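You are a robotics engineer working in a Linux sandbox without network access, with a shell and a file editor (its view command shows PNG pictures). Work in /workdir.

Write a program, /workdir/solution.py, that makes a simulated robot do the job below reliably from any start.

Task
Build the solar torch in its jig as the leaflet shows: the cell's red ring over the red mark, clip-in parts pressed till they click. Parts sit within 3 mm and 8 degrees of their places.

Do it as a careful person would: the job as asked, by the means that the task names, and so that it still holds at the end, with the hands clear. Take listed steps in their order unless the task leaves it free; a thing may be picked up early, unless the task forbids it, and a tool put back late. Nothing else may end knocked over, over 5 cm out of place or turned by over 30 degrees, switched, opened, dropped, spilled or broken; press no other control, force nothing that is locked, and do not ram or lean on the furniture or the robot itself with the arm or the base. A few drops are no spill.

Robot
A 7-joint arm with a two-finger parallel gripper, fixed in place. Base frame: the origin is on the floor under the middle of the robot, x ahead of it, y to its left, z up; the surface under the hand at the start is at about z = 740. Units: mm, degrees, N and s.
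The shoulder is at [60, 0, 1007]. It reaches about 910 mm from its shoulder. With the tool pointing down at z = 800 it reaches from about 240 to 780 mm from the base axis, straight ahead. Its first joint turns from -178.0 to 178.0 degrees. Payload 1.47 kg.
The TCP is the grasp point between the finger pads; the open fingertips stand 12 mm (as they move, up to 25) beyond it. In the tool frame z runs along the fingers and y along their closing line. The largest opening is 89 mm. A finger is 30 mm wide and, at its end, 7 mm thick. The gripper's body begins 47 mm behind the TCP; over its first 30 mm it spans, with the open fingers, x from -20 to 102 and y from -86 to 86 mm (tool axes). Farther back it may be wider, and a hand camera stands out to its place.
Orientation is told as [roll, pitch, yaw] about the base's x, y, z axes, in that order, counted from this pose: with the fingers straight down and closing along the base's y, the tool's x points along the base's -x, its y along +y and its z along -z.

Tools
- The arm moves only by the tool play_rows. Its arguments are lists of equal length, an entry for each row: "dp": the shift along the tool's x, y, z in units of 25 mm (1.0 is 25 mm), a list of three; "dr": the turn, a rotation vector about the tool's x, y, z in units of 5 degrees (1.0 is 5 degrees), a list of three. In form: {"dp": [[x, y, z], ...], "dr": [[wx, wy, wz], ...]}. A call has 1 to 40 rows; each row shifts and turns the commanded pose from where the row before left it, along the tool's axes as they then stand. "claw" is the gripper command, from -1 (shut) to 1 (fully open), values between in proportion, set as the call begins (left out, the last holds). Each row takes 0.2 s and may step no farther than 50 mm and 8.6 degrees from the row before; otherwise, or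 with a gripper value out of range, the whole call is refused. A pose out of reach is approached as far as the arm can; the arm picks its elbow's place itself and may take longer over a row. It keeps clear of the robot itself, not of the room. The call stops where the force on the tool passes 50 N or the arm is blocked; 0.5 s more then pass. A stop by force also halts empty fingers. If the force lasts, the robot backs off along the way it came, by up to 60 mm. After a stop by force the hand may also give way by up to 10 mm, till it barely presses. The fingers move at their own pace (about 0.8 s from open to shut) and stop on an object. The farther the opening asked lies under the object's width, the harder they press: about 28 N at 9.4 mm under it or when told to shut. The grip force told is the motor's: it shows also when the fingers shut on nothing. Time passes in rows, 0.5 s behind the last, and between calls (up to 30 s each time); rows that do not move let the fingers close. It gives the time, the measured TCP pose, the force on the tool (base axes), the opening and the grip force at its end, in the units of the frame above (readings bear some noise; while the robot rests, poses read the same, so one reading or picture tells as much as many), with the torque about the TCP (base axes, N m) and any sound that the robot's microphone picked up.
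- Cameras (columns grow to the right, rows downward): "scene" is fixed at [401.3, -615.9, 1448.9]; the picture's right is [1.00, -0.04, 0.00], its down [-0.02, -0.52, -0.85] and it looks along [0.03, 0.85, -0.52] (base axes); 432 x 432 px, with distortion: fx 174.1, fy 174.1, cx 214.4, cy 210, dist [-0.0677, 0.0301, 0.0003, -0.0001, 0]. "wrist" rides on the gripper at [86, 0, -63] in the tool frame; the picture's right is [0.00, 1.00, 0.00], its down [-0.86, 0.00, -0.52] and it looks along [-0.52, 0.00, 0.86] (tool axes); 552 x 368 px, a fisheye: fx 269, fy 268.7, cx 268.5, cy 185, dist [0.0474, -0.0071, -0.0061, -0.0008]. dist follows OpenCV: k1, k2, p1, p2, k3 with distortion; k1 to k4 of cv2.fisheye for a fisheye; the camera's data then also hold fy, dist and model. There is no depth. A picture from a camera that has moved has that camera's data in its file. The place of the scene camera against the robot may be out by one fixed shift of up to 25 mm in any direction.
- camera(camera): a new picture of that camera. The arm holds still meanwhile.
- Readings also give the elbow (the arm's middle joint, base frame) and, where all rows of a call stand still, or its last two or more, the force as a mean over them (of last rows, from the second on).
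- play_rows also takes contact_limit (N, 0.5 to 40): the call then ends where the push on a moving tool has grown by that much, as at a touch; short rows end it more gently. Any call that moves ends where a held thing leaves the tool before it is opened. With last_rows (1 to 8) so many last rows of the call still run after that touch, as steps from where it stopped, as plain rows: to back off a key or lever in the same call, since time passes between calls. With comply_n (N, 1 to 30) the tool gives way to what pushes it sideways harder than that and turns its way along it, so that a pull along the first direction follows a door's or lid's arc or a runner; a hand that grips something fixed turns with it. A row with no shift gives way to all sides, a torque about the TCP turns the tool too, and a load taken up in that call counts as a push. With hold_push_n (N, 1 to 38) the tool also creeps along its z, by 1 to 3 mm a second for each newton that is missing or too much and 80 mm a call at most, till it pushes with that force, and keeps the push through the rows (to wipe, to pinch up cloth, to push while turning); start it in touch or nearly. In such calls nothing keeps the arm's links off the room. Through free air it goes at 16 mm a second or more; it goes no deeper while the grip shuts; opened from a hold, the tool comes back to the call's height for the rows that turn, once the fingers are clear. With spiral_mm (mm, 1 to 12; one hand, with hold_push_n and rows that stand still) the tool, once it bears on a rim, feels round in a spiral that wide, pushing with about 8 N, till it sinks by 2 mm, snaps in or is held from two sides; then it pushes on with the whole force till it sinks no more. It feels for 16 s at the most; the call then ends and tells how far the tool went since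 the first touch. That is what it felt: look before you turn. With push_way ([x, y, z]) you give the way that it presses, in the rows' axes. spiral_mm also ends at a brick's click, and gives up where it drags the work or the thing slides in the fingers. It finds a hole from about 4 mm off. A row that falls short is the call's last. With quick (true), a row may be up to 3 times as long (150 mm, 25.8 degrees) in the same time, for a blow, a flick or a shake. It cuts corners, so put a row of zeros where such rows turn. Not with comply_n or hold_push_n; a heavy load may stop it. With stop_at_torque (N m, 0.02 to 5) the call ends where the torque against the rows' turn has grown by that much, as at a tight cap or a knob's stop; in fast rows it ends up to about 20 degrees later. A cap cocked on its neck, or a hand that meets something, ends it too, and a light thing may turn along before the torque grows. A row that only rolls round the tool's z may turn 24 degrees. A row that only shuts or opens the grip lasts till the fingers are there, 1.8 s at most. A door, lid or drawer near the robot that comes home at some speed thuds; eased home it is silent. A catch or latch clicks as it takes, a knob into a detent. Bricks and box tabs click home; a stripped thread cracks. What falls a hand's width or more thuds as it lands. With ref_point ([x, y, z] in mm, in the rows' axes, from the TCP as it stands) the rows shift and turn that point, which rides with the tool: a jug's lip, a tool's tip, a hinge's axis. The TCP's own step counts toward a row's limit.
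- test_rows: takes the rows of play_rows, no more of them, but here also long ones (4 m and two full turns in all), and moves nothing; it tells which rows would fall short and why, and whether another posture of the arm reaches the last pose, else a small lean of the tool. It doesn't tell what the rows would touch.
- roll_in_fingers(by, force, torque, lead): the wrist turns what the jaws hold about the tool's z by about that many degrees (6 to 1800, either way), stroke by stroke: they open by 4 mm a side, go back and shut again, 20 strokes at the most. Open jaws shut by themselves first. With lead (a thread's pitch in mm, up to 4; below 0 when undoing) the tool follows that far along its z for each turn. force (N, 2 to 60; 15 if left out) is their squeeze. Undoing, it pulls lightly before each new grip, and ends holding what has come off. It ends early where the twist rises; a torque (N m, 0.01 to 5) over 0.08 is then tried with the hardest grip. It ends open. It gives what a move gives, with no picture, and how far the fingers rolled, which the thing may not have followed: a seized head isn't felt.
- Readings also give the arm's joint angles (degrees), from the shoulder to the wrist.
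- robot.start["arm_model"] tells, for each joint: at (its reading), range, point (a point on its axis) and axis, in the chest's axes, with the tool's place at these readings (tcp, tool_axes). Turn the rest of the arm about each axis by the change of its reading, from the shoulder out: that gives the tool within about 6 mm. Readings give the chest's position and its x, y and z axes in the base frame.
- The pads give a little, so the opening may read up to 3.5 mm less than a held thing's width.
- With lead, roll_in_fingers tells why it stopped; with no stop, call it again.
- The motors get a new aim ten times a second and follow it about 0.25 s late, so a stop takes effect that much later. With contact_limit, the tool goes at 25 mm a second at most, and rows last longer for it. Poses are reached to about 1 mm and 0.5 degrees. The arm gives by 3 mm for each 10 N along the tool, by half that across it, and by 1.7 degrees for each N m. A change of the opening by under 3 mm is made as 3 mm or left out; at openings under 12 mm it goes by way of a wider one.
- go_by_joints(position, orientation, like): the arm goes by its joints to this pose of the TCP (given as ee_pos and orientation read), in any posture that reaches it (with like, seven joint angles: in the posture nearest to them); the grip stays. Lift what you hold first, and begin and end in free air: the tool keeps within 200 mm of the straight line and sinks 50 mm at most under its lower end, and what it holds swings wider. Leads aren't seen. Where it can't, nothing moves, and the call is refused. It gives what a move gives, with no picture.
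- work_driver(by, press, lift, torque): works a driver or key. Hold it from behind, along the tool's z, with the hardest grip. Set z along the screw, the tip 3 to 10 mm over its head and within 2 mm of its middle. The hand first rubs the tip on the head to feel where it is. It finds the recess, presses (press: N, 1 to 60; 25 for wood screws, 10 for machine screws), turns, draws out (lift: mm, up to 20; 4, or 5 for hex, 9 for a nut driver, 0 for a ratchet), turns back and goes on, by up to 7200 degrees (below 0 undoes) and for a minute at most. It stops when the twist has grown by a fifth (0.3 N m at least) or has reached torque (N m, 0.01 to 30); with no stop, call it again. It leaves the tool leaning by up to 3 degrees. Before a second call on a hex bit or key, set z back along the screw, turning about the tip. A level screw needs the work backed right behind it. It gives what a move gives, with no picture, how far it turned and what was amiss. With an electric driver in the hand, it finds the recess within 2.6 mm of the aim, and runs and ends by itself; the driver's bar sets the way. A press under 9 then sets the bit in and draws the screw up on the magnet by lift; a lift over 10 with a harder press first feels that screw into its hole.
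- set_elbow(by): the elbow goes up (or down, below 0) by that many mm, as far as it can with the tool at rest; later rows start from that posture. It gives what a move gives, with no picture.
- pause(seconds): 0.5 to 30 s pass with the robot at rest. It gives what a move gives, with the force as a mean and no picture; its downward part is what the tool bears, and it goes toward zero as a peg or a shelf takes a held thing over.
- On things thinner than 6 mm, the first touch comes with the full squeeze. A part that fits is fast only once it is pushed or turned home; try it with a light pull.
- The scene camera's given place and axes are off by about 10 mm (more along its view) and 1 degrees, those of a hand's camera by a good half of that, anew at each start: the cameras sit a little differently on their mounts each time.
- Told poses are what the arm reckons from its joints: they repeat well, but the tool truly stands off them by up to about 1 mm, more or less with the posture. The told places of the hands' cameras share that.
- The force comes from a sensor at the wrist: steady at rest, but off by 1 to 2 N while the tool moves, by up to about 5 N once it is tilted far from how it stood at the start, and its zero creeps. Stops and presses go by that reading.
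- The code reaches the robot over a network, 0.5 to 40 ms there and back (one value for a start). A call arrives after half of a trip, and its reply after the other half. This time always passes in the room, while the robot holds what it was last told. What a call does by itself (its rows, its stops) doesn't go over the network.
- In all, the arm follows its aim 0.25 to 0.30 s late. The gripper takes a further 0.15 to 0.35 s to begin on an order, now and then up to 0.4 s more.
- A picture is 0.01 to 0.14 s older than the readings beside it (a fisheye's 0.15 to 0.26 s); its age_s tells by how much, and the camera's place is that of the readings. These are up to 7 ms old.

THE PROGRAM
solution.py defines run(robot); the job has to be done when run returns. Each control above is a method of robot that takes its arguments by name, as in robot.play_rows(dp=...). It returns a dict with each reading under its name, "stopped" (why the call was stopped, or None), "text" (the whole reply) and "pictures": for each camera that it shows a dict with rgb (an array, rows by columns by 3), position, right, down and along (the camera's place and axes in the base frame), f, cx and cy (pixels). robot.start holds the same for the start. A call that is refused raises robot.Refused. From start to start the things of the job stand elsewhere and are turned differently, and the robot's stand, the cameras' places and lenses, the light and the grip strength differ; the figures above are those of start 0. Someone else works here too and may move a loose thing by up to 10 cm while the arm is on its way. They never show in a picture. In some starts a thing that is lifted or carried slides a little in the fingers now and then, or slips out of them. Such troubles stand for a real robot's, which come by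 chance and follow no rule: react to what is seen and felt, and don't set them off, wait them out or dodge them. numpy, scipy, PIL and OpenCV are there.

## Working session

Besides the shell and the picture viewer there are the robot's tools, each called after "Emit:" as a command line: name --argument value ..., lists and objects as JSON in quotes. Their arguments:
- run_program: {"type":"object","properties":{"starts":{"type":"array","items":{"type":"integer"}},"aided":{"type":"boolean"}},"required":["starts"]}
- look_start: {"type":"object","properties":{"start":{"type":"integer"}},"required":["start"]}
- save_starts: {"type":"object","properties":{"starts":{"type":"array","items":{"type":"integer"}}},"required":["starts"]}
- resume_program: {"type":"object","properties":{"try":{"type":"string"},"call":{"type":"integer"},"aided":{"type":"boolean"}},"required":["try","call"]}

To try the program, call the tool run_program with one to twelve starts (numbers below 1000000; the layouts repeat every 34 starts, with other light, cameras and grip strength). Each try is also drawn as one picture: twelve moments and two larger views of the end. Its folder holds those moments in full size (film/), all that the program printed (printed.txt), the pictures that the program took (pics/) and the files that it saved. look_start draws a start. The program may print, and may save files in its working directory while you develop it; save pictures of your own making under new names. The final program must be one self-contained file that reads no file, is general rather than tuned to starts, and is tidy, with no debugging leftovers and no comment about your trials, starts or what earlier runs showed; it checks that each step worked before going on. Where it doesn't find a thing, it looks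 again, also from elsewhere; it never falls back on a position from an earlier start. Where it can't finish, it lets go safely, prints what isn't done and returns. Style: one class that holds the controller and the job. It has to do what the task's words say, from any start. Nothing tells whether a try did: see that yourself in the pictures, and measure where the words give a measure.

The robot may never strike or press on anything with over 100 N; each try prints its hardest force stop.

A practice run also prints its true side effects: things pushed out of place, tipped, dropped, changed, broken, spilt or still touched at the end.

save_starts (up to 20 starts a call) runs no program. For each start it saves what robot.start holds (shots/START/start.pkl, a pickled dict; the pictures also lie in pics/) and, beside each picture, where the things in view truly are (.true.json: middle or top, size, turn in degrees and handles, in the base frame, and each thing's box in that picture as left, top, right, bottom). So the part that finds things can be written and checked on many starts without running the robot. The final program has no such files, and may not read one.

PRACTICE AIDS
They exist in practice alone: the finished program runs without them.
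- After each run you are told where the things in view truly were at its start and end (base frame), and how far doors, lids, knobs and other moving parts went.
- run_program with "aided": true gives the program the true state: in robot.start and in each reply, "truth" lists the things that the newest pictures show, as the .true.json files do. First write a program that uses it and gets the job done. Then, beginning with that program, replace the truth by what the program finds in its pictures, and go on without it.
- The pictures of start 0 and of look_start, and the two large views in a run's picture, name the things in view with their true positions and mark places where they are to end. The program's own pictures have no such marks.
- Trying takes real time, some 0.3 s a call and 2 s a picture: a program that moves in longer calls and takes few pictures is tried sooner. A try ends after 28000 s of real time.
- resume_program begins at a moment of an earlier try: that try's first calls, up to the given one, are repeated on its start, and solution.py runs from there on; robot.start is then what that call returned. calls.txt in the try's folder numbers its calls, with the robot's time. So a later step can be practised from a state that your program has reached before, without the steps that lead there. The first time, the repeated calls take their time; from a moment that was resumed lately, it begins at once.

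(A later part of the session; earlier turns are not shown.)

```bash
cd /workdir && wc -l src/* && cat src/a_head.py src/b_shapes.py
```

```text
  208 src/a_head.py
  238 src/b_shapes.py
  106 src/c_parts.py
  236 src/d_ctrl.py
  241 src/e_survey.py
  250 src/f_handle.py
 1279 total
"""Builds the solar torch in its jig, guided by the wrist camera and the force sensor.

Frames: the torch's x runs from its tail to its head, z points up and the origin lies in the middle
of the plane in which the two shells meet. Poses are 4x4 matrices; units are mm, degrees and N.
"""
from itertools import product
from types import SimpleNamespace

import cv2
import numpy as np
from scipy.ndimage import gaussian_filter1d
from scipy.spatial import ConvexHull
from scipy.spatial.transform import Rotation

DOWN = np.diag([-1.0, 1.0, -1.0])
UP = np.array([0.0, 0.0, 1.0])
CAMERA = np.array([[0.0, -0.8558, -0.5173, 86.1],      # the wrist camera in the tool's frame
                   [1.0, 0.0, 0.0, 0.0],
                   [0.0, -0.5173, 0.8558, -62.7],
                   [0.0, 0.0, 0.0, 1.0]])
SHOULDER = np.array([60.0, 0.0])
OPEN = 89.0
CLEAR_HEIGHT = 120.0
LEAN = 45.0
SAG, DRIFT = 0.4, 0.16        # how far the arm gives, upward and outward, for each newton of pressing


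# ---------------------------------------------------------------------------------- geometry

def turn(vector):
    """Rotation matrix of a rotation vector in degrees."""
    return cv2.Rodrigues(np.radians(np.asarray(vector, float)))[0]


def turn_vector(matrix):
    return np.degrees(Rotation.from_matrix(matrix).as_rotvec())


def pose(position=(0, 0, 0), yaw=0.0, pitch=0.0, rotation=None):
    out = np.eye(4)
    out[:3, :3] = turn([0, 0, yaw]) @ turn([0, pitch, 0]) if rotation is None else rotation
    out[:3, 3] = position
    return out


def shift(x=0.0, y=0.0, z=0.0):
    return pose((x, y, z))


def apply(frame, points):
    return np.asarray(points, float) @ frame[:3, :3].T + frame[:3, 3]


def inverse(frame):
    return pose(-frame[:3, :3].T @ frame[:3, 3], rotation=frame[:3, :3].T)


def heading(frame):
    return float(np.degrees(np.arctan2(frame[1, 0], frame[0, 0])))


def wrap(angle):
    return (angle + 180.0) % 360.0 - 180.0


def unit(vectors):
    vectors = np.asarray(vectors, float)
    return vectors / (np.linalg.norm(vectors, axis=-1, keepdims=True) + 1e-12)


def along_axis(position, axis):
    """A frame with x along an axis and y level."""
    return pose(position, np.degrees(np.arctan2(axis[1], axis[0])), -elevation(axis))


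def elevation(axis):
    return float(np.degrees(np.arctan2(axis[2], np.hypot(axis[0], axis[1]))))


def hand(position, yaw, pitch=0.0):
    """Pose of the tool. With yaw 0 its camera stands on the -x side and looks towards +x."""
    return pose(position, yaw, pitch) @ pose(rotation=DOWN)


def tip_depth(gap):
    """How far the fingertips stand beyond the TCP at this opening."""
    return np.sqrt(55.0 ** 2 - (gap / 2 - 9.0) ** 2) - 29.85


def azimuth(position):
    return float(np.degrees(np.arctan2(position[1] - SHOULDER[1], position[0] - SHOULDER[0])))


def yaw_and_lean(tool):
    """Splits the tool's turn into a yaw and a lean from the upright."""
    axis = np.cross(UP, -tool[:3, 2])
    lean = unit(axis) * np.degrees(np.arctan2(np.linalg.norm(axis), -tool[2, 2]))
    return heading(turn(-lean) @ tool[:3, :3] @ DOWN), lean


def wrist_angle(tool):
    """The angle that the last joint takes at this pose of the tool."""
    return wrap(azimuth(tool[:3, 3]) + 180.0 - yaw_and_lean(tool)[0])


# ----------------------------------------------------------------------------------- cameras

def project(view, points):
    """Pixels of points that are given in the camera's own axes."""
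    radius = np.hypot(points[..., 0], points[..., 1]) + 1e-9
    k = view.dist
    if view.fisheye:
        angle = np.arctan2(radius, points[..., 2])
        a2 = angle * angle
        bent = angle * (1 + a2 * (k[0] + a2 * (k[1] + a2 * (k[2] + a2 * k[3]))))
    else:
        slope = np.minimum(radius / np.maximum(points[..., 2], 1e-6), 3.0)
        bent = slope * (1 + k[0] * slope ** 2 + k[1] * slope ** 4)
    return points[..., :2] * (bent / radius)[..., None] * view.focal + view.centre


def pixels(view, points):
    """Pixels of points that are given in the base frame."""
    return project(view, (np.asarray(points, float) - view.pose[:3, 3]) @ view.pose[:3, :3])


def rays(view, where):
    """Directions, in the base frame, of pixels of the wrist camera."""
    plane = (np.asarray(where, float) - view.centre) / view.focal
    bent = np.linalg.norm(plane, axis=-1, keepdims=True) + 1e-9
    angle, k = bent, view.dist
    for _ in range(6):
        a2 = angle * angle
        angle = bent / (1 + a2 * (k[0] + a2 * (k[1] + a2 * (k[2] + a2 * k[3]))))
    return np.concatenate([plane * np.sin(angle) / bent, np.cos(angle)], -1) @ view.pose[:3, :3].T


def sample(image, where, outside=0.0):
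    where = np.asarray(where, np.float32)
    grid = where if where.ndim == 3 else where[None]
    out = cv2.remap(image, grid[..., 0], grid[..., 1], cv2.INTER_LINEAR,
                    borderMode=cv2.BORDER_CONSTANT, borderValue=outside)
    return out if where.ndim == 3 else out[0]


def cue(view, name):
    """A picture in which one kind of surface stands out."""
    if name not in view.cues:
        red, green, blue = cv2.split(view.rgb)
        view.cues[name] = {
            "any": lambda: view.rgb,
            "light": lambda: red,
            "dark": lambda: -np.maximum(red, green),
            "red": lambda: red - np.maximum(green, blue),
            "orange": lambda: red - blue,
            "yellow": lambda: (red + green) / 2 - blue,
            "green": lambda: green - (red + blue) / 2,
            "leaf": lambda: green - blue,
            "blue": lambda: blue - (red + green) / 2,
            "rim": lambda: 1.5 * green - blue,
        }[name]()
    return view.cues[name]


def plan_view(view, image, frame, x_range, y_range, step):
    """The image as seen from above in the x-y plane of a frame, and where that is in sight."""
    xs, ys = np.meshgrid(np.arange(*x_range, step), np.arange(*y_range, step))
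    where = pixels(view, apply(frame, np.dstack([xs, ys, np.zeros_like(xs)])))
    return sample(image, where), sample(view.clear, where)


def cover(view, name):
    """Per pixel, from 0 to 1: how much it looks like this material."""
    red, green, blue = cv2.split(cv2.GaussianBlur(view.rgb, (0, 0), 0.7) + 4)
    ramp = lambda value, low, high: ((value - low) / (high - low)).clip(0, 1)
    return {
        "bench": lambda: ramp(red / green, 0.8, 0.65) * ramp(np.abs(blue / green - 1), 0.4, 0.3),
        "grey": lambda: ramp(red / green, 0.65, 0.85) * ramp(blue / green, 0.5, 0.65) * ramp(red, 25, 50),
        "yellow": lambda: ramp(blue / green, 0.65, 0.45) * ramp(red / green, 0.75, 0.9) * ramp(red / green, 1.5, 1.3),
        "green": lambda: ramp(blue / green, 0.8, 0.62) * ramp(red / green, 0.8, 0.65),
        "orange": lambda: ramp(red / green, 1.3, 1.7) * ramp(red / blue, 1.6, 2.2),
        "other": lambda: 1 - cover(view, "bench"),
        "blue": lambda: ramp(blue / green, 1.15, 1.35) * ramp(blue / red, 1.2, 1.4),
    }[name]()


def best_matches(plan, outline, angles, count, step):
    """Where a filled outline with a free margin matches a map best: score, column, row and angle of each place."""
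    size = np.linalg.norm(outline, axis=1).max()
    half = int((size + 9) / step) + 2
    scores = []
    for angle in angles:
        filled = np.zeros((2 * half + 1,) * 2, np.uint8)
        corners = np.asarray(outline) @ turn([0, 0, angle])[:2, :2].T / step + half
        cv2.fillPoly(filled, [np.round(corners * 16).astype(np.int32)], 1, shift=4)
        away = cv2.distanceTransform(1 - filled, cv2.DIST_L2, 3) * step
        border = (away > 3) & (away <= 9)
        scores.append(cv2.filter2D(plan, -1, filled / filled.sum() - border / border.sum(),
                                   borderType=cv2.BORDER_CONSTANT))
    best, which = np.max(scores, 0), np.argmax(scores, 0)
    found = []
    for _ in range(count):
        _, score, _, (column, row) = cv2.minMaxLoc(best)
        found.append((score, column, row, angles[which[row, column]]))
        cv2.circle(best, (column, row), int((size + 10) / step), -1, -1)
    return found




# ------------------------------------------------------------------------------------ shapes

def solid(corners, look="any", creases=True):
    """A convex body with its faces and edges; look names the cue that shows its outline."""
    corners = np.asarray(corners, float)
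    hull = ConvexHull(corners)
    normals = hull.equations[:, :3]
    edges = [(np.delete(face, k), i, j) for i, face in enumerate(hull.simplices)
             for k, j in enumerate(hull.neighbors[i]) if j > i and normals[i] @ normals[j] < 0.99995]
    ends, left, right = (np.array(column) for column in zip(*edges))
    start, span = corners[ends[:, 0]], corners[ends[:, 1]] - corners[ends[:, 0]]
    counts = np.ceil(np.linalg.norm(span, axis=1) / 2.5).astype(int)
    owner = np.repeat(np.arange(len(counts)), counts)
    share = np.concatenate([(np.arange(n) + 0.5) / n for n in counts])
    _, distinct = np.unique(hull.equations.round(4), axis=0, return_index=True)
    return SimpleNamespace(planes=hull.equations[distinct], corners=corners[hull.vertices], look=look,
                           creases=creases, points=start[owner] + span[owner] * share[:, None],
                           tangents=unit(span)[owner], left=normals[left][owner], right=normals[right][owner])


def box(xs, ys, zs, look="any", creases=True):
    return solid([(x, y, z) for x in xs for y in ys for z in zs], look, creases)


def turned(profile, look="any", arc=(0, 360), sides=32, creases=False):
    """A body of revolution about x, from pairs of x and radius."""
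    angles = np.radians(np.linspace(*arc, sides + 1))
    return solid([(x, r * np.cos(a), r * np.sin(a)) for x, r in profile for a in angles], look, creases)


def line(corners, look, kind="step", closed=False, spacing=2.0):
    """Points along a level line. A step falls off to the right of its way; a ridge is a bright strip."""
    corners = np.asarray(corners, float)
    points, tangents = [], []
    for a, b in zip(corners, np.roll(corners, -1, 0) if closed else corners[1:]):
        count = max(1, int(round(np.linalg.norm(b - a) / spacing)))
        points.extend(a + (b - a) * (np.arange(count)[:, None] + 0.5) / count)
        tangents.extend([unit(b - a)] * count)
    return SimpleNamespace(points=np.array(points), tangents=np.array(tangents),
                           outward=np.cross(tangents, UP), look=look, kind=kind)


def patch(xs, ys, z, look, kind="step", spacing=2.0):
    return line([(xs[0], ys[0], z), (xs[1], ys[0], z), (xs[1], ys[1], z), (xs[0], ys[1], z)],
                look, kind, True, spacing)


def ring(x, y, z, radius, look, kind="step", count=20):
    angles = np.linspace(0, 2 * np.pi, count, endpoint=False)
    reach = radius / np.cos(np.pi / count)
    return line([(x + reach * np.cos(a), y + reach * np.sin(a), z) for a in angles], look, kind, True, 99.0)


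def hoop(x, radius, look, kind="step", count=40):
    """A circle about the x axis."""
    flat = ring(0, 0, 0, radius, look, kind, count)
    return SimpleNamespace(points=np.roll(flat.points, 1, 1) + [x, 0, 0], tangents=np.roll(flat.tangents, 1, 1),
                           outward=np.roll(flat.outward, 1, 1), look=look, kind=kind)


def shape(solids=(), lines=(), bulk=None):
    """A figure: bodies that show and hide edges, lines drawn on them, and the room that it takes."""
    solids = list(solids)
    return SimpleNamespace(solids=solids, lines=list(lines), bulk=list(solids if bulk is None else bulk))


def fingers(gap, grown=0.0, look=None):
    """The fingers and their links in the tool's frame."""
    tip, inner, g = tip_depth(gap), gap / 2, grown
    return shape(part for s in (1, -1) for part in (
        box((-15 - g, 15 + g), (s * (inner - g), s * (inner + 6.5 + g)), (tip - 38, tip + g), look, False),
        box((-13 - g, 13 + g), (s * (inner + 5), s * (inner + 14 + g)), (tip - 40, tip - 16 + g), None),
        solid([(x, s * y, z) for x in (-20 - g, 20 + g) for y, z in (
            (inner + 2 - g, tip - 38 + g), (inner + 22 + g, tip - 38 + g), (inner + 42 + g, tip - 54),
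            (inner + 42 + g, -80), (0, -80), (inner * 0.6, tip - 62))], None)))


def gripper(gap):
    """The bodies of the whole hand: fingers, palm, camera and wrist."""
    return fingers(gap).solids + [box((-22, 22), (-48, 48), (-80, -47)), box((20, 104), (-35, 35), (-95, -47)),
                                  box((-52, 52), (-52, 52), (-260, -80))]


def gather(things, points=()):
    """Bodies in their frames and loose points, merged for quick tests of distance."""
    bodies = [(body, frame) for solids, frame in things for body in solids]
    planes = [body.planes @ inverse(frame) for body, frame in bodies]
    return SimpleNamespace(planes=np.vstack(planes), firsts=np.cumsum([0] + [len(p) for p in planes[:-1]]),
                           points=np.vstack([apply(frame, body.points[::2]) for body, frame in bodies]
                                            + [np.reshape(points, (-1, 3))]))


def distance(fixed, moving, frame):
    """About how far two gathered sets of bodies stand apart, the second of them in a frame."""
    def nearest(bodies, points):
        heights = points @ bodies.planes[:, :3].T + bodies.planes[:, 3]
        return np.maximum.reduceat(heights, bodies.firsts, 1).min()
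    return min(nearest(fixed, apply(frame, moving.points)), nearest(moving, apply(inverse(frame), fixed.points)))


def depth_in(body, points):
    """How deep points lie in a body (below zero outside)."""
    return -(points @ body.planes[:, :3].T + body.planes[:, 3]).max(-1)


def hidden_by(body, points, eye):
    """Whether a body stands between the eye and points."""
    height = points @ body.planes[:, :3].T + body.planes[:, 3] + 0.1
    climb = body.planes[:, :3] @ eye + body.planes[:, 3] + 0.1 - height
    share = -height / np.where(np.abs(climb) < 1e-9, 1e-9, climb)
    return (np.where(climb < 0, share, 0).max(1).clip(0) < np.where(climb >= 0, share, 1).min(1).clip(max=1))


def visible_edges(figure, frame, view, others):
    """The lines and the bodies' edges of a figure that show in a view."""
    eye = apply(inverse(frame), view.pose[:3, 3])
    found = [(part, None) for part in figure.lines]
    for body in figure.solids:
        if body.look is None:
            continue
        sight = unit(eye - body.points)
        left, right = (sight * body.left).sum(1), (sight * body.right).sum(1)
        sharp = (body.left * body.right).sum(1) < 0.8
        crease = body.creases & sharp & (left > 0.08) & (right > 0.08)
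        for keep, look in ((left * right < 0, body.look), (crease, "any")):
            found.append((SimpleNamespace(points=body.points[keep], tangents=body.tangents[keep], look=look,
                                          outward=unit(body.left + body.right)[keep], kind="step"), body))
    groups = {}
    for part, owner in found:
        keep = np.ones(len(part.points), bool)
        for body in figure.solids:
            if body is not owner:
                keep &= ~hidden_by(body, part.points, eye)
                if owner is not None:
                    keep &= depth_in(body, part.points) < -0.1
        groups.setdefault((part.look, part.kind), []).append(
            np.hstack([part.points, part.tangents, part.outward])[keep])
    for (look, kind), rows in groups.items():
        rows = np.vstack(rows)
        for other, place in others:
            local = apply(inverse(place) @ frame, rows[:, :3])
            other_eye = apply(inverse(place), view.pose[:3, 3])
            rows = rows[~np.any([hidden_by(body, local, other_eye) for body in other.bulk], 0)]
        if len(rows):
            yield rows, look, kind


def trace_edges(figure, frame, view, reach, others=()):
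    """Looks for a figure's edges within reach (pixels) of where they should show.

    Returns a row for each point: its place on the figure, the pixel found, the normal and a weight.
    """
    result = [np.zeros((0, 8))]
    offsets = np.arange(-reach - 3, reach + 3.01, 0.5)
    for rows, look, kind in visible_edges(figure, frame, view, others):
        points = rows[:, :3]
        at = pixels(view, apply(frame, points))
        run = pixels(view, apply(frame, points + 0.2 * rows[:, 3:6])) - at
        along = unit(run)
        normal = along[:, ::-1] * [1, -1]
        out = pixels(view, apply(frame, points + 0.2 * rows[:, 6:])) - at
        normal *= np.where((normal * out).sum(1) < 0, -1, 1)[:, None]
        keep = (sample(view.lit, at) > 0.99) & (np.linalg.norm(run, axis=1) > 0.04)
        if not keep.any():
            continue
        points, at, along, normal = points[keep], at[keep], along[keep], normal[keep]
        comb = at[:, None] + offsets[None, :, None] * normal[:, None]
        profile = sum(sample(cue(view, look), comb + k * along[:, None]) for k in (-1, 0, 1)) / 3
        if kind == "ridge":
            response = -12 * gaussian_filter1d(profile, 3.0, 1, order=2, mode="nearest", truncate=5)
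        else:
            response = -2 * gaussian_filter1d(profile, 1.5, 1, order=1, mode="nearest")
            if look == "any":
                response = np.sqrt((response ** 2).mean(2))
        middle, before, after = response[:, 6:-6], response[:, 5:-7], response[:, 7:-5]
        peaks = np.where((middle >= before) & (middle > after), middle.clip(0), 0)
        best = (np.sqrt(peaks) * np.exp(-0.5 * (offsets[6:-6] / reach) ** 2)).argmax(1)
        index = np.arange(len(best)), best
        bend = np.minimum(before[index] - 2 * middle[index] + after[index], -1e-6)
        found = offsets[6:-6][best] + (0.25 * (before[index] - after[index]) / bend).clip(-0.5, 0.5)
        weight = ((peaks[index] - 2.0) / 6.0).clip(0, 1)
        result.append(np.column_stack([points, at + found[:, None] * normal, normal, weight]))
    return np.vstack(result)


def unknown(view, things):
    """Per pixel: whether it shows neither a known thing nor the edge of a known plate."""
    known = np.zeros(view.clear.shape, np.uint8)
    for figure, frame in things:
        for body in figure.bulk:
            if np.ptp(body.corners[:, 1]) > 70 > np.ptp(body.corners[:, 2]):
                for at in pixels(view, apply(frame, body.points)).clip(-999, 999).astype(int):
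                    cv2.circle(known, at.tolist(), 1, 1, -1)
            else:
                corners = pixels(view, apply(frame, body.corners)).clip(-999, 999).astype(np.int32)
                cv2.fillConvexPoly(known, cv2.convexHull(corners), 1)
    return view.clear * (1 - cv2.dilate(known, np.ones((7, 7))))


def unexplained(view, things):
    """The edges in a picture that no known thing accounts for, as cosine and sine of their doubled angle."""
    level = np.log(cv2.GaussianBlur(view.rgb[..., 0] + view.rgb[..., 1], (0, 0), 0.8) + 60)
    gx, gy = (cv2.Sobel(level, -1, *order) / 8 for order in ((1, 0), (0, 1)))
    weight = unknown(view, things) / (gx * gx + gy * gy + 0.035 ** 2)
    return np.dstack([gx * gx - gy * gy, 2 * gx * gy]) * weight[..., None]


def circle_scores(views, fields, centres, axes, radius):
    """How well the edges in the pictures follow each of many circles."""
    across = unit(np.cross(axes, [0.01, 0.02, 1.0]))
    angles = np.linspace(0, 2 * np.pi, 24, endpoint=False)[None, :, None]
    points = centres[:, None] + radius * (across[:, None] * np.cos(angles) + np.cross(axes, across)[:, None] * np.sin(angles))
    total = 0
    for view, field in zip(views, fields):
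        at = pixels(view, points).astype(np.float32)
        run = np.roll(at, -1, 1) - np.roll(at, 1, 1)
        field = sample(field, at)
        u, v = run[..., 0], run[..., 1]
        total += (((v * v - u * u) * field[..., 0] - 2 * u * v * field[..., 1]) / (u * u + v * v + 1.0)).mean(1)
    return total / len(views)


def search_circles(views, fields, low, high, radius, count=10):
    """The likeliest circles with their middles in a box, as frames with x along the axis."""
    random = np.random.default_rng(0)
    centres, axes = random.uniform(low, high, (30000, 3)), unit(random.normal(size=(30000, 3)))
    for blur, spread, keep, cell in ((3.5, 2.5, 1500, 3), (3.0, 2.0, 1000, 3), (2.5, 1.5, 600, 4), (2.0, 1.0, 300, 4),
                                     (1.5, 0.6, 150, 5), (1.5, 0, count, 8)):
        blurred = [cv2.GaussianBlur(field, (0, 0), blur) for field in fields]
        order = np.argsort(-circle_scores(views, blurred, centres, axes, radius))
        niche = np.round(np.hstack([centres, radius * axes * np.sign(axes[:, 2:])]) / cell)[order]
        best = order[np.sort(np.unique(niche, axis=0, return_index=True)[1])[:keep]]
        jitter = np.tile(np.arange(16) > 0, len(best))[:, None] * spread
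        centres = np.repeat(centres[best], 16, 0) + jitter * random.normal(size=(len(jitter), 3))
        axes = unit(np.repeat(axes[best], 16, 0) + jitter / radius * random.normal(size=(len(jitter), 3)))
    return [along_axis(centre, axis) for centre, axis in zip(centres[::16], axes[::16])]
```

```bash
cd /workdir && cat src/c_parts.py src/d_ctrl.py
```

```text
# ---------------------------------------------------------------------------- the kit's parts

def both_sides(xs, ys, zs, look="any"):
    return [box(xs, (s * ys[0], s * ys[1]), zs, look) for s in (1, -1)]


def saddle(xs):
    cheek = [(19.1, 22.7), (19.1, 31), (21.9, 34.1), (30, 34.1), (30, 22.7)]
    return [box(xs, (-30, 30), (8, 22.7))] + [solid([(x, s * y, z) for x in xs for y, z in cheek]) for s in (1, -1)]


def end_stop(side, top):
    section = [(83.5, 8), (83.5, top - 3), (85.6, top), (92.9, top), (92.9, 8)]
    return solid([(side * x, y, z) for x, z in section for y in (-18, 18)])


def shell_wall(inset):
    """The line of the lower shell's wall, from one side of the head round the tail to the other."""
    side = [(-82.4 + inset, 19.8), (36, 19.8), (40, 22.8), (45, 24.8), (52, 26.1), (60, 26.7), (66, 26.8)]
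    return [(x, y - inset, 0) for x, y in side[::-1]] + [(x, inset - y, 0) for x, y in side]


HEAD_PROFILE = [(33, 17.0), (36, 19.3), (40, 22.6), (45, 24.8), (52, 26.1), (60, 26.7), (68, 26.8), (76, 26.3),
                (83, 25.4)]

JIG = shape([box((-107.5, 107.5), (-39.6, 39.6), (0, 8), None), *saddle((-74.9, -56.9)), *saddle((7, 25)),
             box((59.9, 79.9), (-16, 16), (8, 13.4)), end_stop(-1, 35.1), end_stop(1, 26.4),
             *(box((x - 3, x + 3), (y - 3, y + 3), (8, 9), None) for x in (-100, 100) for y in (-32, 32))],
            [patch((-107.5, 107.5), (-39.6, 39.6), 8, "light", spacing=2.5)])
JIG_PLATE = shape([], [patch((-107.5, 107.5), (-39.6, 39.6), 8, "light", spacing=4)])
HOLDER = shape([], [patch((-120, 120), (-45, 45), 14, "light", spacing=4)],
               [box((-120, 120), (-45, 45), (0, 14)), box((41, 50), (2, 26), (14, 38)), box((62, 69), (4, 24), (14, 20))])


LEAFLET = shape([], [], [solid([(x, y, z) for x in (-215, 215) for y, z in ((0, 0), (153, 265), (195, 0))])])


def rectangle(x, y):
    return [(-x, -y), (x, -y), (x, y), (-x, y)]


def disc(radius):
    return [(radius * np.cos(angle), radius * np.sin(angle)) for angle in np.radians(range(0, 360, 20))]


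def half_shell(side, look):
    """The outside of a shell: side is -1 for the lower one and 1 for the upper one."""
    section = [(19.7, 0), (19.3, 9), (17.5, 14.5), (13, 17)]
    body = solid([(x, s * y, side * z) for x in (-82.3, 36) for s in (1, -1) for y, z in section], look, False)
    return [body, turned(HEAD_PROFILE, look, (0, 180 * side), 16)]


SHELL_OUTLINE = [(x, y) for x, y, _ in shell_wall(0)] + [(83, -25), (83, 25)]
GREEN = shape([*both_sides((-83, 36), (18, 19.8), (-17, -0.3), None), box((-5.5, -3.5), (-5, 5), (-17, -0.7), None)],
              [line(shell_wall(0.9), "green", "ridge"), patch((-19.3, -6.2), (-7.1, 7.1), -15, "red", spacing=1.0),
               *(line([(x, -4, -0.2), (x, 4, -0.2)], "light", "ridge", spacing=0.7) for x in (-74, -4.3))],
              half_shell(-1, None))
YELLOW = shape(half_shell(1, "yellow"), [ring(15, 0, 17.51, 4, "dark"),
                                         *(patch((x - 2.5, x + 2.5), (-3, 3), 17.52, "red", spacing=0.8)
                                           for x in (-59.3, -14.3))])
CELL = shape([turned([(-32.3, 8.2), (-31.5, 9.1), (31.5, 9.1), (32.3, 8.2)], "any")])
BOARD = shape([box((-5.7, 5.7), (-5.7, 5.7), (1.6, 10.5), None)],
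              [patch((-15.5, 15.5), (-13.6, 13.6), 1.6, "green", spacing=1.5), ring(0, 0, 14.6, 2.4, "light")],
              [box((-15.5, 15.5), (-13.5, 13.5), (0, 1.6)), box((-6, 6), (-6, 6), (1.6, 14.6))])
PANEL = shape([], [patch((-32, 32), (-13, 13), 3, "dark")], [box((-32, 32), (-13, 13), (0, 3))])
LENS = shape([turned([(-1.5, 23), (1.5, 23)])])
BUTTON = shape([solid(turned([(0, 6.5), (9.3, 6.5), (10, 5.8)], sides=20).corners[:, ::-1], "orange", False)])
REFLECTOR = shape([turned([(-1.3, 22.8), (1.3, 22.8)]), turned([(-24.8, 8), (-18.6, 8)], creases=True),
                   turned([(-18.6, 7.9), (-14, 12.7), (-8, 16.7), (-1.3, 20)])], [hoop(1.32, 19.4, "any")])


def part(figure, seat, width, tips, hover, gate, along=0.0, home=None, colour=None, outline=None, rest=pose(),
         presses=()):
    """What the job needs to know of a part.

    seat: its frame in the torch; home: its frame in the holder; rest: its frame when it lies on the bench;
    width, tips, along: how wide it is between the fingers, and how high and where along it their tips stand;
    hover: a height over the seat at which it touches nothing; gate: it has gone in if it gets lower than this;
    colour, outline: how it looks from above; presses: where in the torch (x, z) it is pressed till it clicks.
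    """
    return SimpleNamespace(**locals())


PARTS = {
    "green shell": part(GREEN, pose(), 39.6, -15, 18, 2.5, along=-24, colour="green", outline=SHELL_OUTLINE,
                        rest=pose((0, 0, 22.5), pitch=-4.2)),
    "cell": part(CELL, shift(-39.7, 0, -6), 18, -2, 19, 12.8, home=pose((-75, -24, 18), 180), colour="blue",
                 outline=rectangle(32, 9), rest=shift(z=9), presses=[(-39.7, 3)]),
    "switch board": part(BOARD, shift(15.3, 0, -1.2), 12, 5.8, 8, 2.2, home=shift(-5, 20, 22), colour="green",
                         outline=rectangle(15, 13)),
    "reflector": part(REFLECTOR, shift(69), 45.6, -3.5, 14, 6.0, outline=disc(20)),
    "lens": part(LENS, shift(75.7), 46, -3.5, 14, 6.0, home=shift(104, 14, 26), outline=disc(23)),
    "yellow shell": part(YELLOW, pose(), 39.6, 3, 14, 6.0, along=-10, colour="yellow", outline=SHELL_OUTLINE,
                         presses=[(-37, 17.5)]),
    "solar panel": part(PANEL, shift(-36.8, 0, 17.5), 26, 1.0, 6, 1.5, home=shift(-75, 22, 22), colour="blue",
                        outline=rectangle(32, 13), presses=[(-37, 20.5)]),
    "push button": part(BUTTON, shift(15, 0, 14), 13, 6, 10, 5.0, colour="orange", outline=disc(6.5),
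                        presses=[(15, 24)]),
}
FIGURES = {"jig": JIG, "holder": HOLDER, "leaflet": LEAFLET, **{name: spec.figure for name, spec in PARTS.items()}}
ROUND = ("reflector", "lens", "push button")
SURE = {"green shell": 0.55, "cell": 0.55, "switch board": 0.6, "reflector": 0.42, "lens": 0.3, "yellow shell": 0.5,
        "solar panel": 0.6, "push button": 0.55}        # the share of a part's edges that has to be found
SEARCH = [(0, 0), (1, 0), (-1, 0), (0, 1), (0, -1), (2, 0), (-2, 0), (3, 0), (-3, 0)]


class Trouble(Exception):
    """A step that can't be finished."""


class Miss(Trouble):
    """Something went wrong that may be put right by trying again."""


class TorchBuilder:
    """Moves the arm, finds the parts and puts the torch together."""

    def __init__(self, robot):
        self.robot = robot
        self.mount = CAMERA.copy()
        self.table = 740.0
        self.opening = OPEN
        self.zero = np.zeros(3)
        self.snaps = 0
        self.where, self.leads = {}, {}
        self.taken, self.done = set(), []
        self.holding = None
        self.read(robot.start)
        self.aim = self.tool.copy()

    # ------------------------------------------------------------------------------- the arm

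    def read(self, reply):
        self.reply = reply
        attitude = Rotation.from_euler("xyz", reply["orientation"], degrees=True).as_matrix()
        self.tool = pose(reply["ee_pos"], rotation=attitude @ DOWN)
        self.gap = reply["finger_gap"]
        self.snaps += any(sound in str(reply.get("heard")) for sound in ("snap", "click"))
        self.force = np.array(reply.get("mean force", reply["force"]), float)
        return reply

    def rows(self, path):
        steps = [inverse(a) @ b for a, b in zip([self.aim] + path, path)]
        return {"dp": [(step[:3, 3] / 25).tolist() for step in steps],
                "dr": [(turn_vector(step[:3, :3]) / 5).tolist() for step in steps]}

    def play(self, path, rest=0, **options):
        """Takes the tool through a list of poses, a row each, and then rests for some rows."""
        path = list(path)
        path += [path[-1] if path else self.aim] * rest
        for first in range(0, len(path), 40):
            chunk = path[first:first + 40]
            reply = self.read(self.robot.play_rows(**self.rows(chunk), **options))
            if reply["stopped"]:
                self.aim = self.tool.copy()
                return False
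            self.aim = chunk[-1].copy()
        return True

    def path_to(self, goal, step=40.0, start=None):
        """Rows along a straight line; the hand turns the way round that its last joint allows."""
        start = self.aim if start is None else start
        (yaw, lean), (goal_yaw, goal_lean) = yaw_and_lean(start), yaw_and_lean(goal)
        way = goal[:3, 3] - start[:3, 3]
        swing = wrap(goal_yaw - yaw)
        if abs(swing) > 25:
            bearing = wrap(azimuth(goal[:3, 3]) - azimuth(start[:3, 3]))
            swing += 360 * round((bearing - wrist_angle(goal) + wrist_angle(start) - swing) / 360)
        angle = abs(swing) + np.linalg.norm(goal_lean - lean)
        count = int(max(1, np.ceil(np.linalg.norm(way) / step), np.ceil(angle / 8)))
        shares = np.arange(1, count + 1) / count
        return [pose(start[:3, 3] + way * s,
                     rotation=turn(lean + (goal_lean - lean) * s) @ turn([0, 0, yaw + swing * s]) @ DOWN)
                for s in shares]

    def run_through(self, path):
        """Moves through free air and comes to rest."""
        if not self.play(path, 3):
            raise Miss("the arm was stopped: " + str(self.reply["stopped"]))
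        self.aim = self.tool.copy()

    def move(self, goal, step=40.0):
        self.run_through(self.path_to(goal, step))

    def passes(self, path):
        """Whether the hand keeps clear of the leaflet at these poses."""
        if "leaflet" not in self.where:
            return True
        leaflet = gather([(LEAFLET.bulk, self.where["leaflet"])])
        hand_bodies = gather([(gripper(self.opening), pose())])
        return all(distance(leaflet, hand_bodies, step) > 8 for step in path)

    def travel(self, goal, step=40.0):
        """Goes to a pose at a height that clears everything on the bench."""
        for level in self.table + CLEAR_HEIGHT + np.array([0, 40, 80, 120, 160]):
            start, end = (shift(z=max(0, level - frame[2, 3])) @ frame for frame in (self.aim, goal))
            path = self.path_to(end, step, start)
            if self.passes(path[:-1]):
                break
        self.run_through(self.path_to(start, 20) + path + self.path_to(goal, 20, end))

    def align(self, goal, tolerance=0.3, tries=5):
        """Corrects the tool's pose till it reads as asked; a small detour frees the sticking joints."""
        for count in range(tries):
            miss = inverse(goal) @ self.tool
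            errors = *miss[:2, 3], miss[2, 3] / 2, *turn_vector(miss[:3, :3])
            if np.abs(errors).max() < tolerance * (1 + 0.15 * count):
                break
            self.run_through([goal @ pose((1.2, 1.2, -2.0), 0.8)] * 2 + [goal])

    def feel(self, goal, limit=3.0, step=1.0):
        """Goes slowly to a pose; tells whether something was met on the way."""
        met = not self.play(self.path_to(goal, step), 2, contact_limit=limit)
        if met:
            self.play([], 3)
        else:
            self.aim = self.tool.copy()
        return met

    def press(self, limit):
        """Presses straight down, harder and harder, till something snaps; then takes the load off.

        Returns whether it snapped and the height that the tool came down to.
        """
        start, spot, snaps = self.aim, self.tool[:3, 3], self.snaps
        outward = unit([*(spot[:2] - SHOULDER), 0])
        for force in np.arange(6, limit + 1, 5):
            done = self.snaps > snaps
            step = (spot - self.tool[:3, 3]) * [1, 1, 0] - (force - self.load()) * (SAG * UP + DRIFT * outward)
            if not self.play(self.path_to(shift(*step) @ self.aim, 1.5), 2) or done:
                break
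        height = self.tool[2, 3] + 0.03 * self.load()
        self.move(shift(z=height + 0.5 - spot[2]) @ start, 2)
        return self.snaps > snaps, height

    def load(self):
        """The force with which the tool presses along its fingers."""
        return float((self.zero - self.force) @ self.tool[:3, 2])

    def swing_to(self, goal):
        """Goes by the joints to an upright pose, in the posture with the elbow up."""
        like = [azimuth(goal[:3, 3]), 0, 0, 100, 0, 80, wrist_angle(goal)]
        self.read(self.robot.go_by_joints(position=goal[:3, 3].tolist(), like=like,
                                          orientation=[0.0, 0.0, yaw_and_lean(goal)[0]]))
        self.aim = self.tool.copy()

    def set_gap(self, gap):
        if gap != self.opening:
            self.opening = gap
            self.play([], 1, claw=float(np.clip(2 * gap / OPEN - 1, -1, 1)))

    # ---------------------------------------------------------------------------- the camera

    def look(self):
        """A picture of the wrist camera; the arm has to be at rest."""
        picture = self.robot.camera(camera="wrist")["pictures"]["wrist"]
        return self.wrist_view(picture, self.tool[:3, 3], self.gap)

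    def wrist_view(self, picture, position, gap):
        view = self.plain_view(picture)
        view.tool = pose(position, rotation=view.pose[:3, :3] @ CAMERA[:3, :3].T)
        view.pose = view.tool @ self.mount
        view.gap = gap
        view.hand = fingers(gap, 1.5)
        view.lit[np.linalg.norm(np.dstack(np.meshgrid(*map(np.arange, view.lit.shape[::-1]))) - view.centre,
                                axis=2) > 1.05 * view.focal[0]] = 0
        view.clear = view.lit.copy()
        for body in fingers(gap, 5.0).solids:
            outline = cv2.convexHull(pixels(view, apply(view.tool, body.corners)).astype(np.int32))
            cv2.fillConvexPoly(view.clear, outline, 0.0)
        return view

    @staticmethod
    def plain_view(picture):
        rgb = np.asarray(picture["rgb"], np.float32)
        axes = np.array([picture["right"], picture["down"], picture["along"]], float).T
        lit = np.zeros(rgb.shape[:2], np.float32)
        lit[5:-5, 5:-5] = 1
        return SimpleNamespace(rgb=rgb, lit=lit, clear=lit, cues={}, dist=picture.get("dist", (0, 0, 0, 0)),
                               pose=pose(picture["position"], rotation=Rotation.from_matrix(axes).as_matrix()),
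                               focal=np.array([picture["f"], picture.get("fy", picture["f"])]),
                               centre=np.array([picture["cx"], picture["cy"]]),
                               fisheye=picture.get("model") == "fisheye")

    def fit(self, views, targets, reaches=(6, 4, 2.5, 2), others=(), calibrate=False):
        """Moves figures till their edges match the pictures.

        A target has a figure, a frame and a slack: how far it may shift along and turn about its axes.
        A held target's frame counts from the tool. With calibrate, the camera's mount is fitted too.
        Each target gets its new frame and a score: the share of its edges that were found.
        """
        slack = np.concatenate([t.slack for t in targets] + [np.array([8, 8, 8, 1.5, 1.5, 1.5]) * calibrate])
        free = np.flatnonzero(slack)
        starts, mount = [t.frame for t in targets], self.mount

        def frames(state):
            moves = [pose(part[:3], rotation=turn(part[3:])) for part in state.reshape(-1, 6)]
            gauges = [pose(start[:3, 3], rotation=t.axes) for t, start in zip(targets, starts)]
            return [g @ m @ inverse(g) @ start for g, m, start in zip(gauges, moves, starts)], mount @ moves[-1]

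        def misses(state, traces):
            placed, camera = frames(state)
            out = []
            for k, view, trace in traces:
                relative = inverse(camera if targets[k].held else view.tool @ camera) @ placed[k]
                out.append(((project(view, apply(relative, trace[:, :3])) - trace[:, 3:5]) * trace[:, 5:7]).sum(1))
            return np.concatenate(out)

        state = np.zeros(len(slack))
        for reach in reaches:
            placed, camera = frames(state)
            traces = []
            for view in views:
                view.pose = view.tool @ camera
                for k, target in enumerate(targets):
                    frame = view.tool @ placed[k] if target.held else placed[k]
                    traces.append((k, view, trace_edges(target.figure, frame, view, reach,
                                                        [*others, (view.hand, view.tool)])))
            weight = np.concatenate([trace[:, 7] for _, _, trace in traces])
            for scale in (reach / 2, reach / 3, reach / 4):
                miss = misses(state, traces)
                slope = np.column_stack([(misses(state + 0.01 * np.eye(len(state))[i], traces) - miss) / 0.01
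                                         for i in free])
                trust = 0.25 * weight / (1 + (miss / scale) ** 2) ** 2
                prior = 1 / slack[free] ** 2
                state[free] -= np.linalg.solve(slope.T @ (slope * trust[:, None]) + np.diag(prior),
                                               slope.T @ (trust * miss) + prior * state[free])
        placed, self.mount = frames(state)
        matched = weight * (np.abs(misses(state, traces)) < 0.9)
        owner = np.concatenate([np.full(len(trace), k) for k, _, trace in traces])
        for view in views:
            view.pose = view.tool @ self.mount
        for k, target in enumerate(targets):
            target.frame = placed[k]
            target.score = matched[owner == k].sum() / max(20, (owner == k).sum())
        return targets[0]

    @staticmethod
    def target(figure, frame, slack, axes=np.eye(3), held=False):
        return SimpleNamespace(figure=figure, frame=frame, slack=np.array(slack, float), axes=axes, held=held)
```

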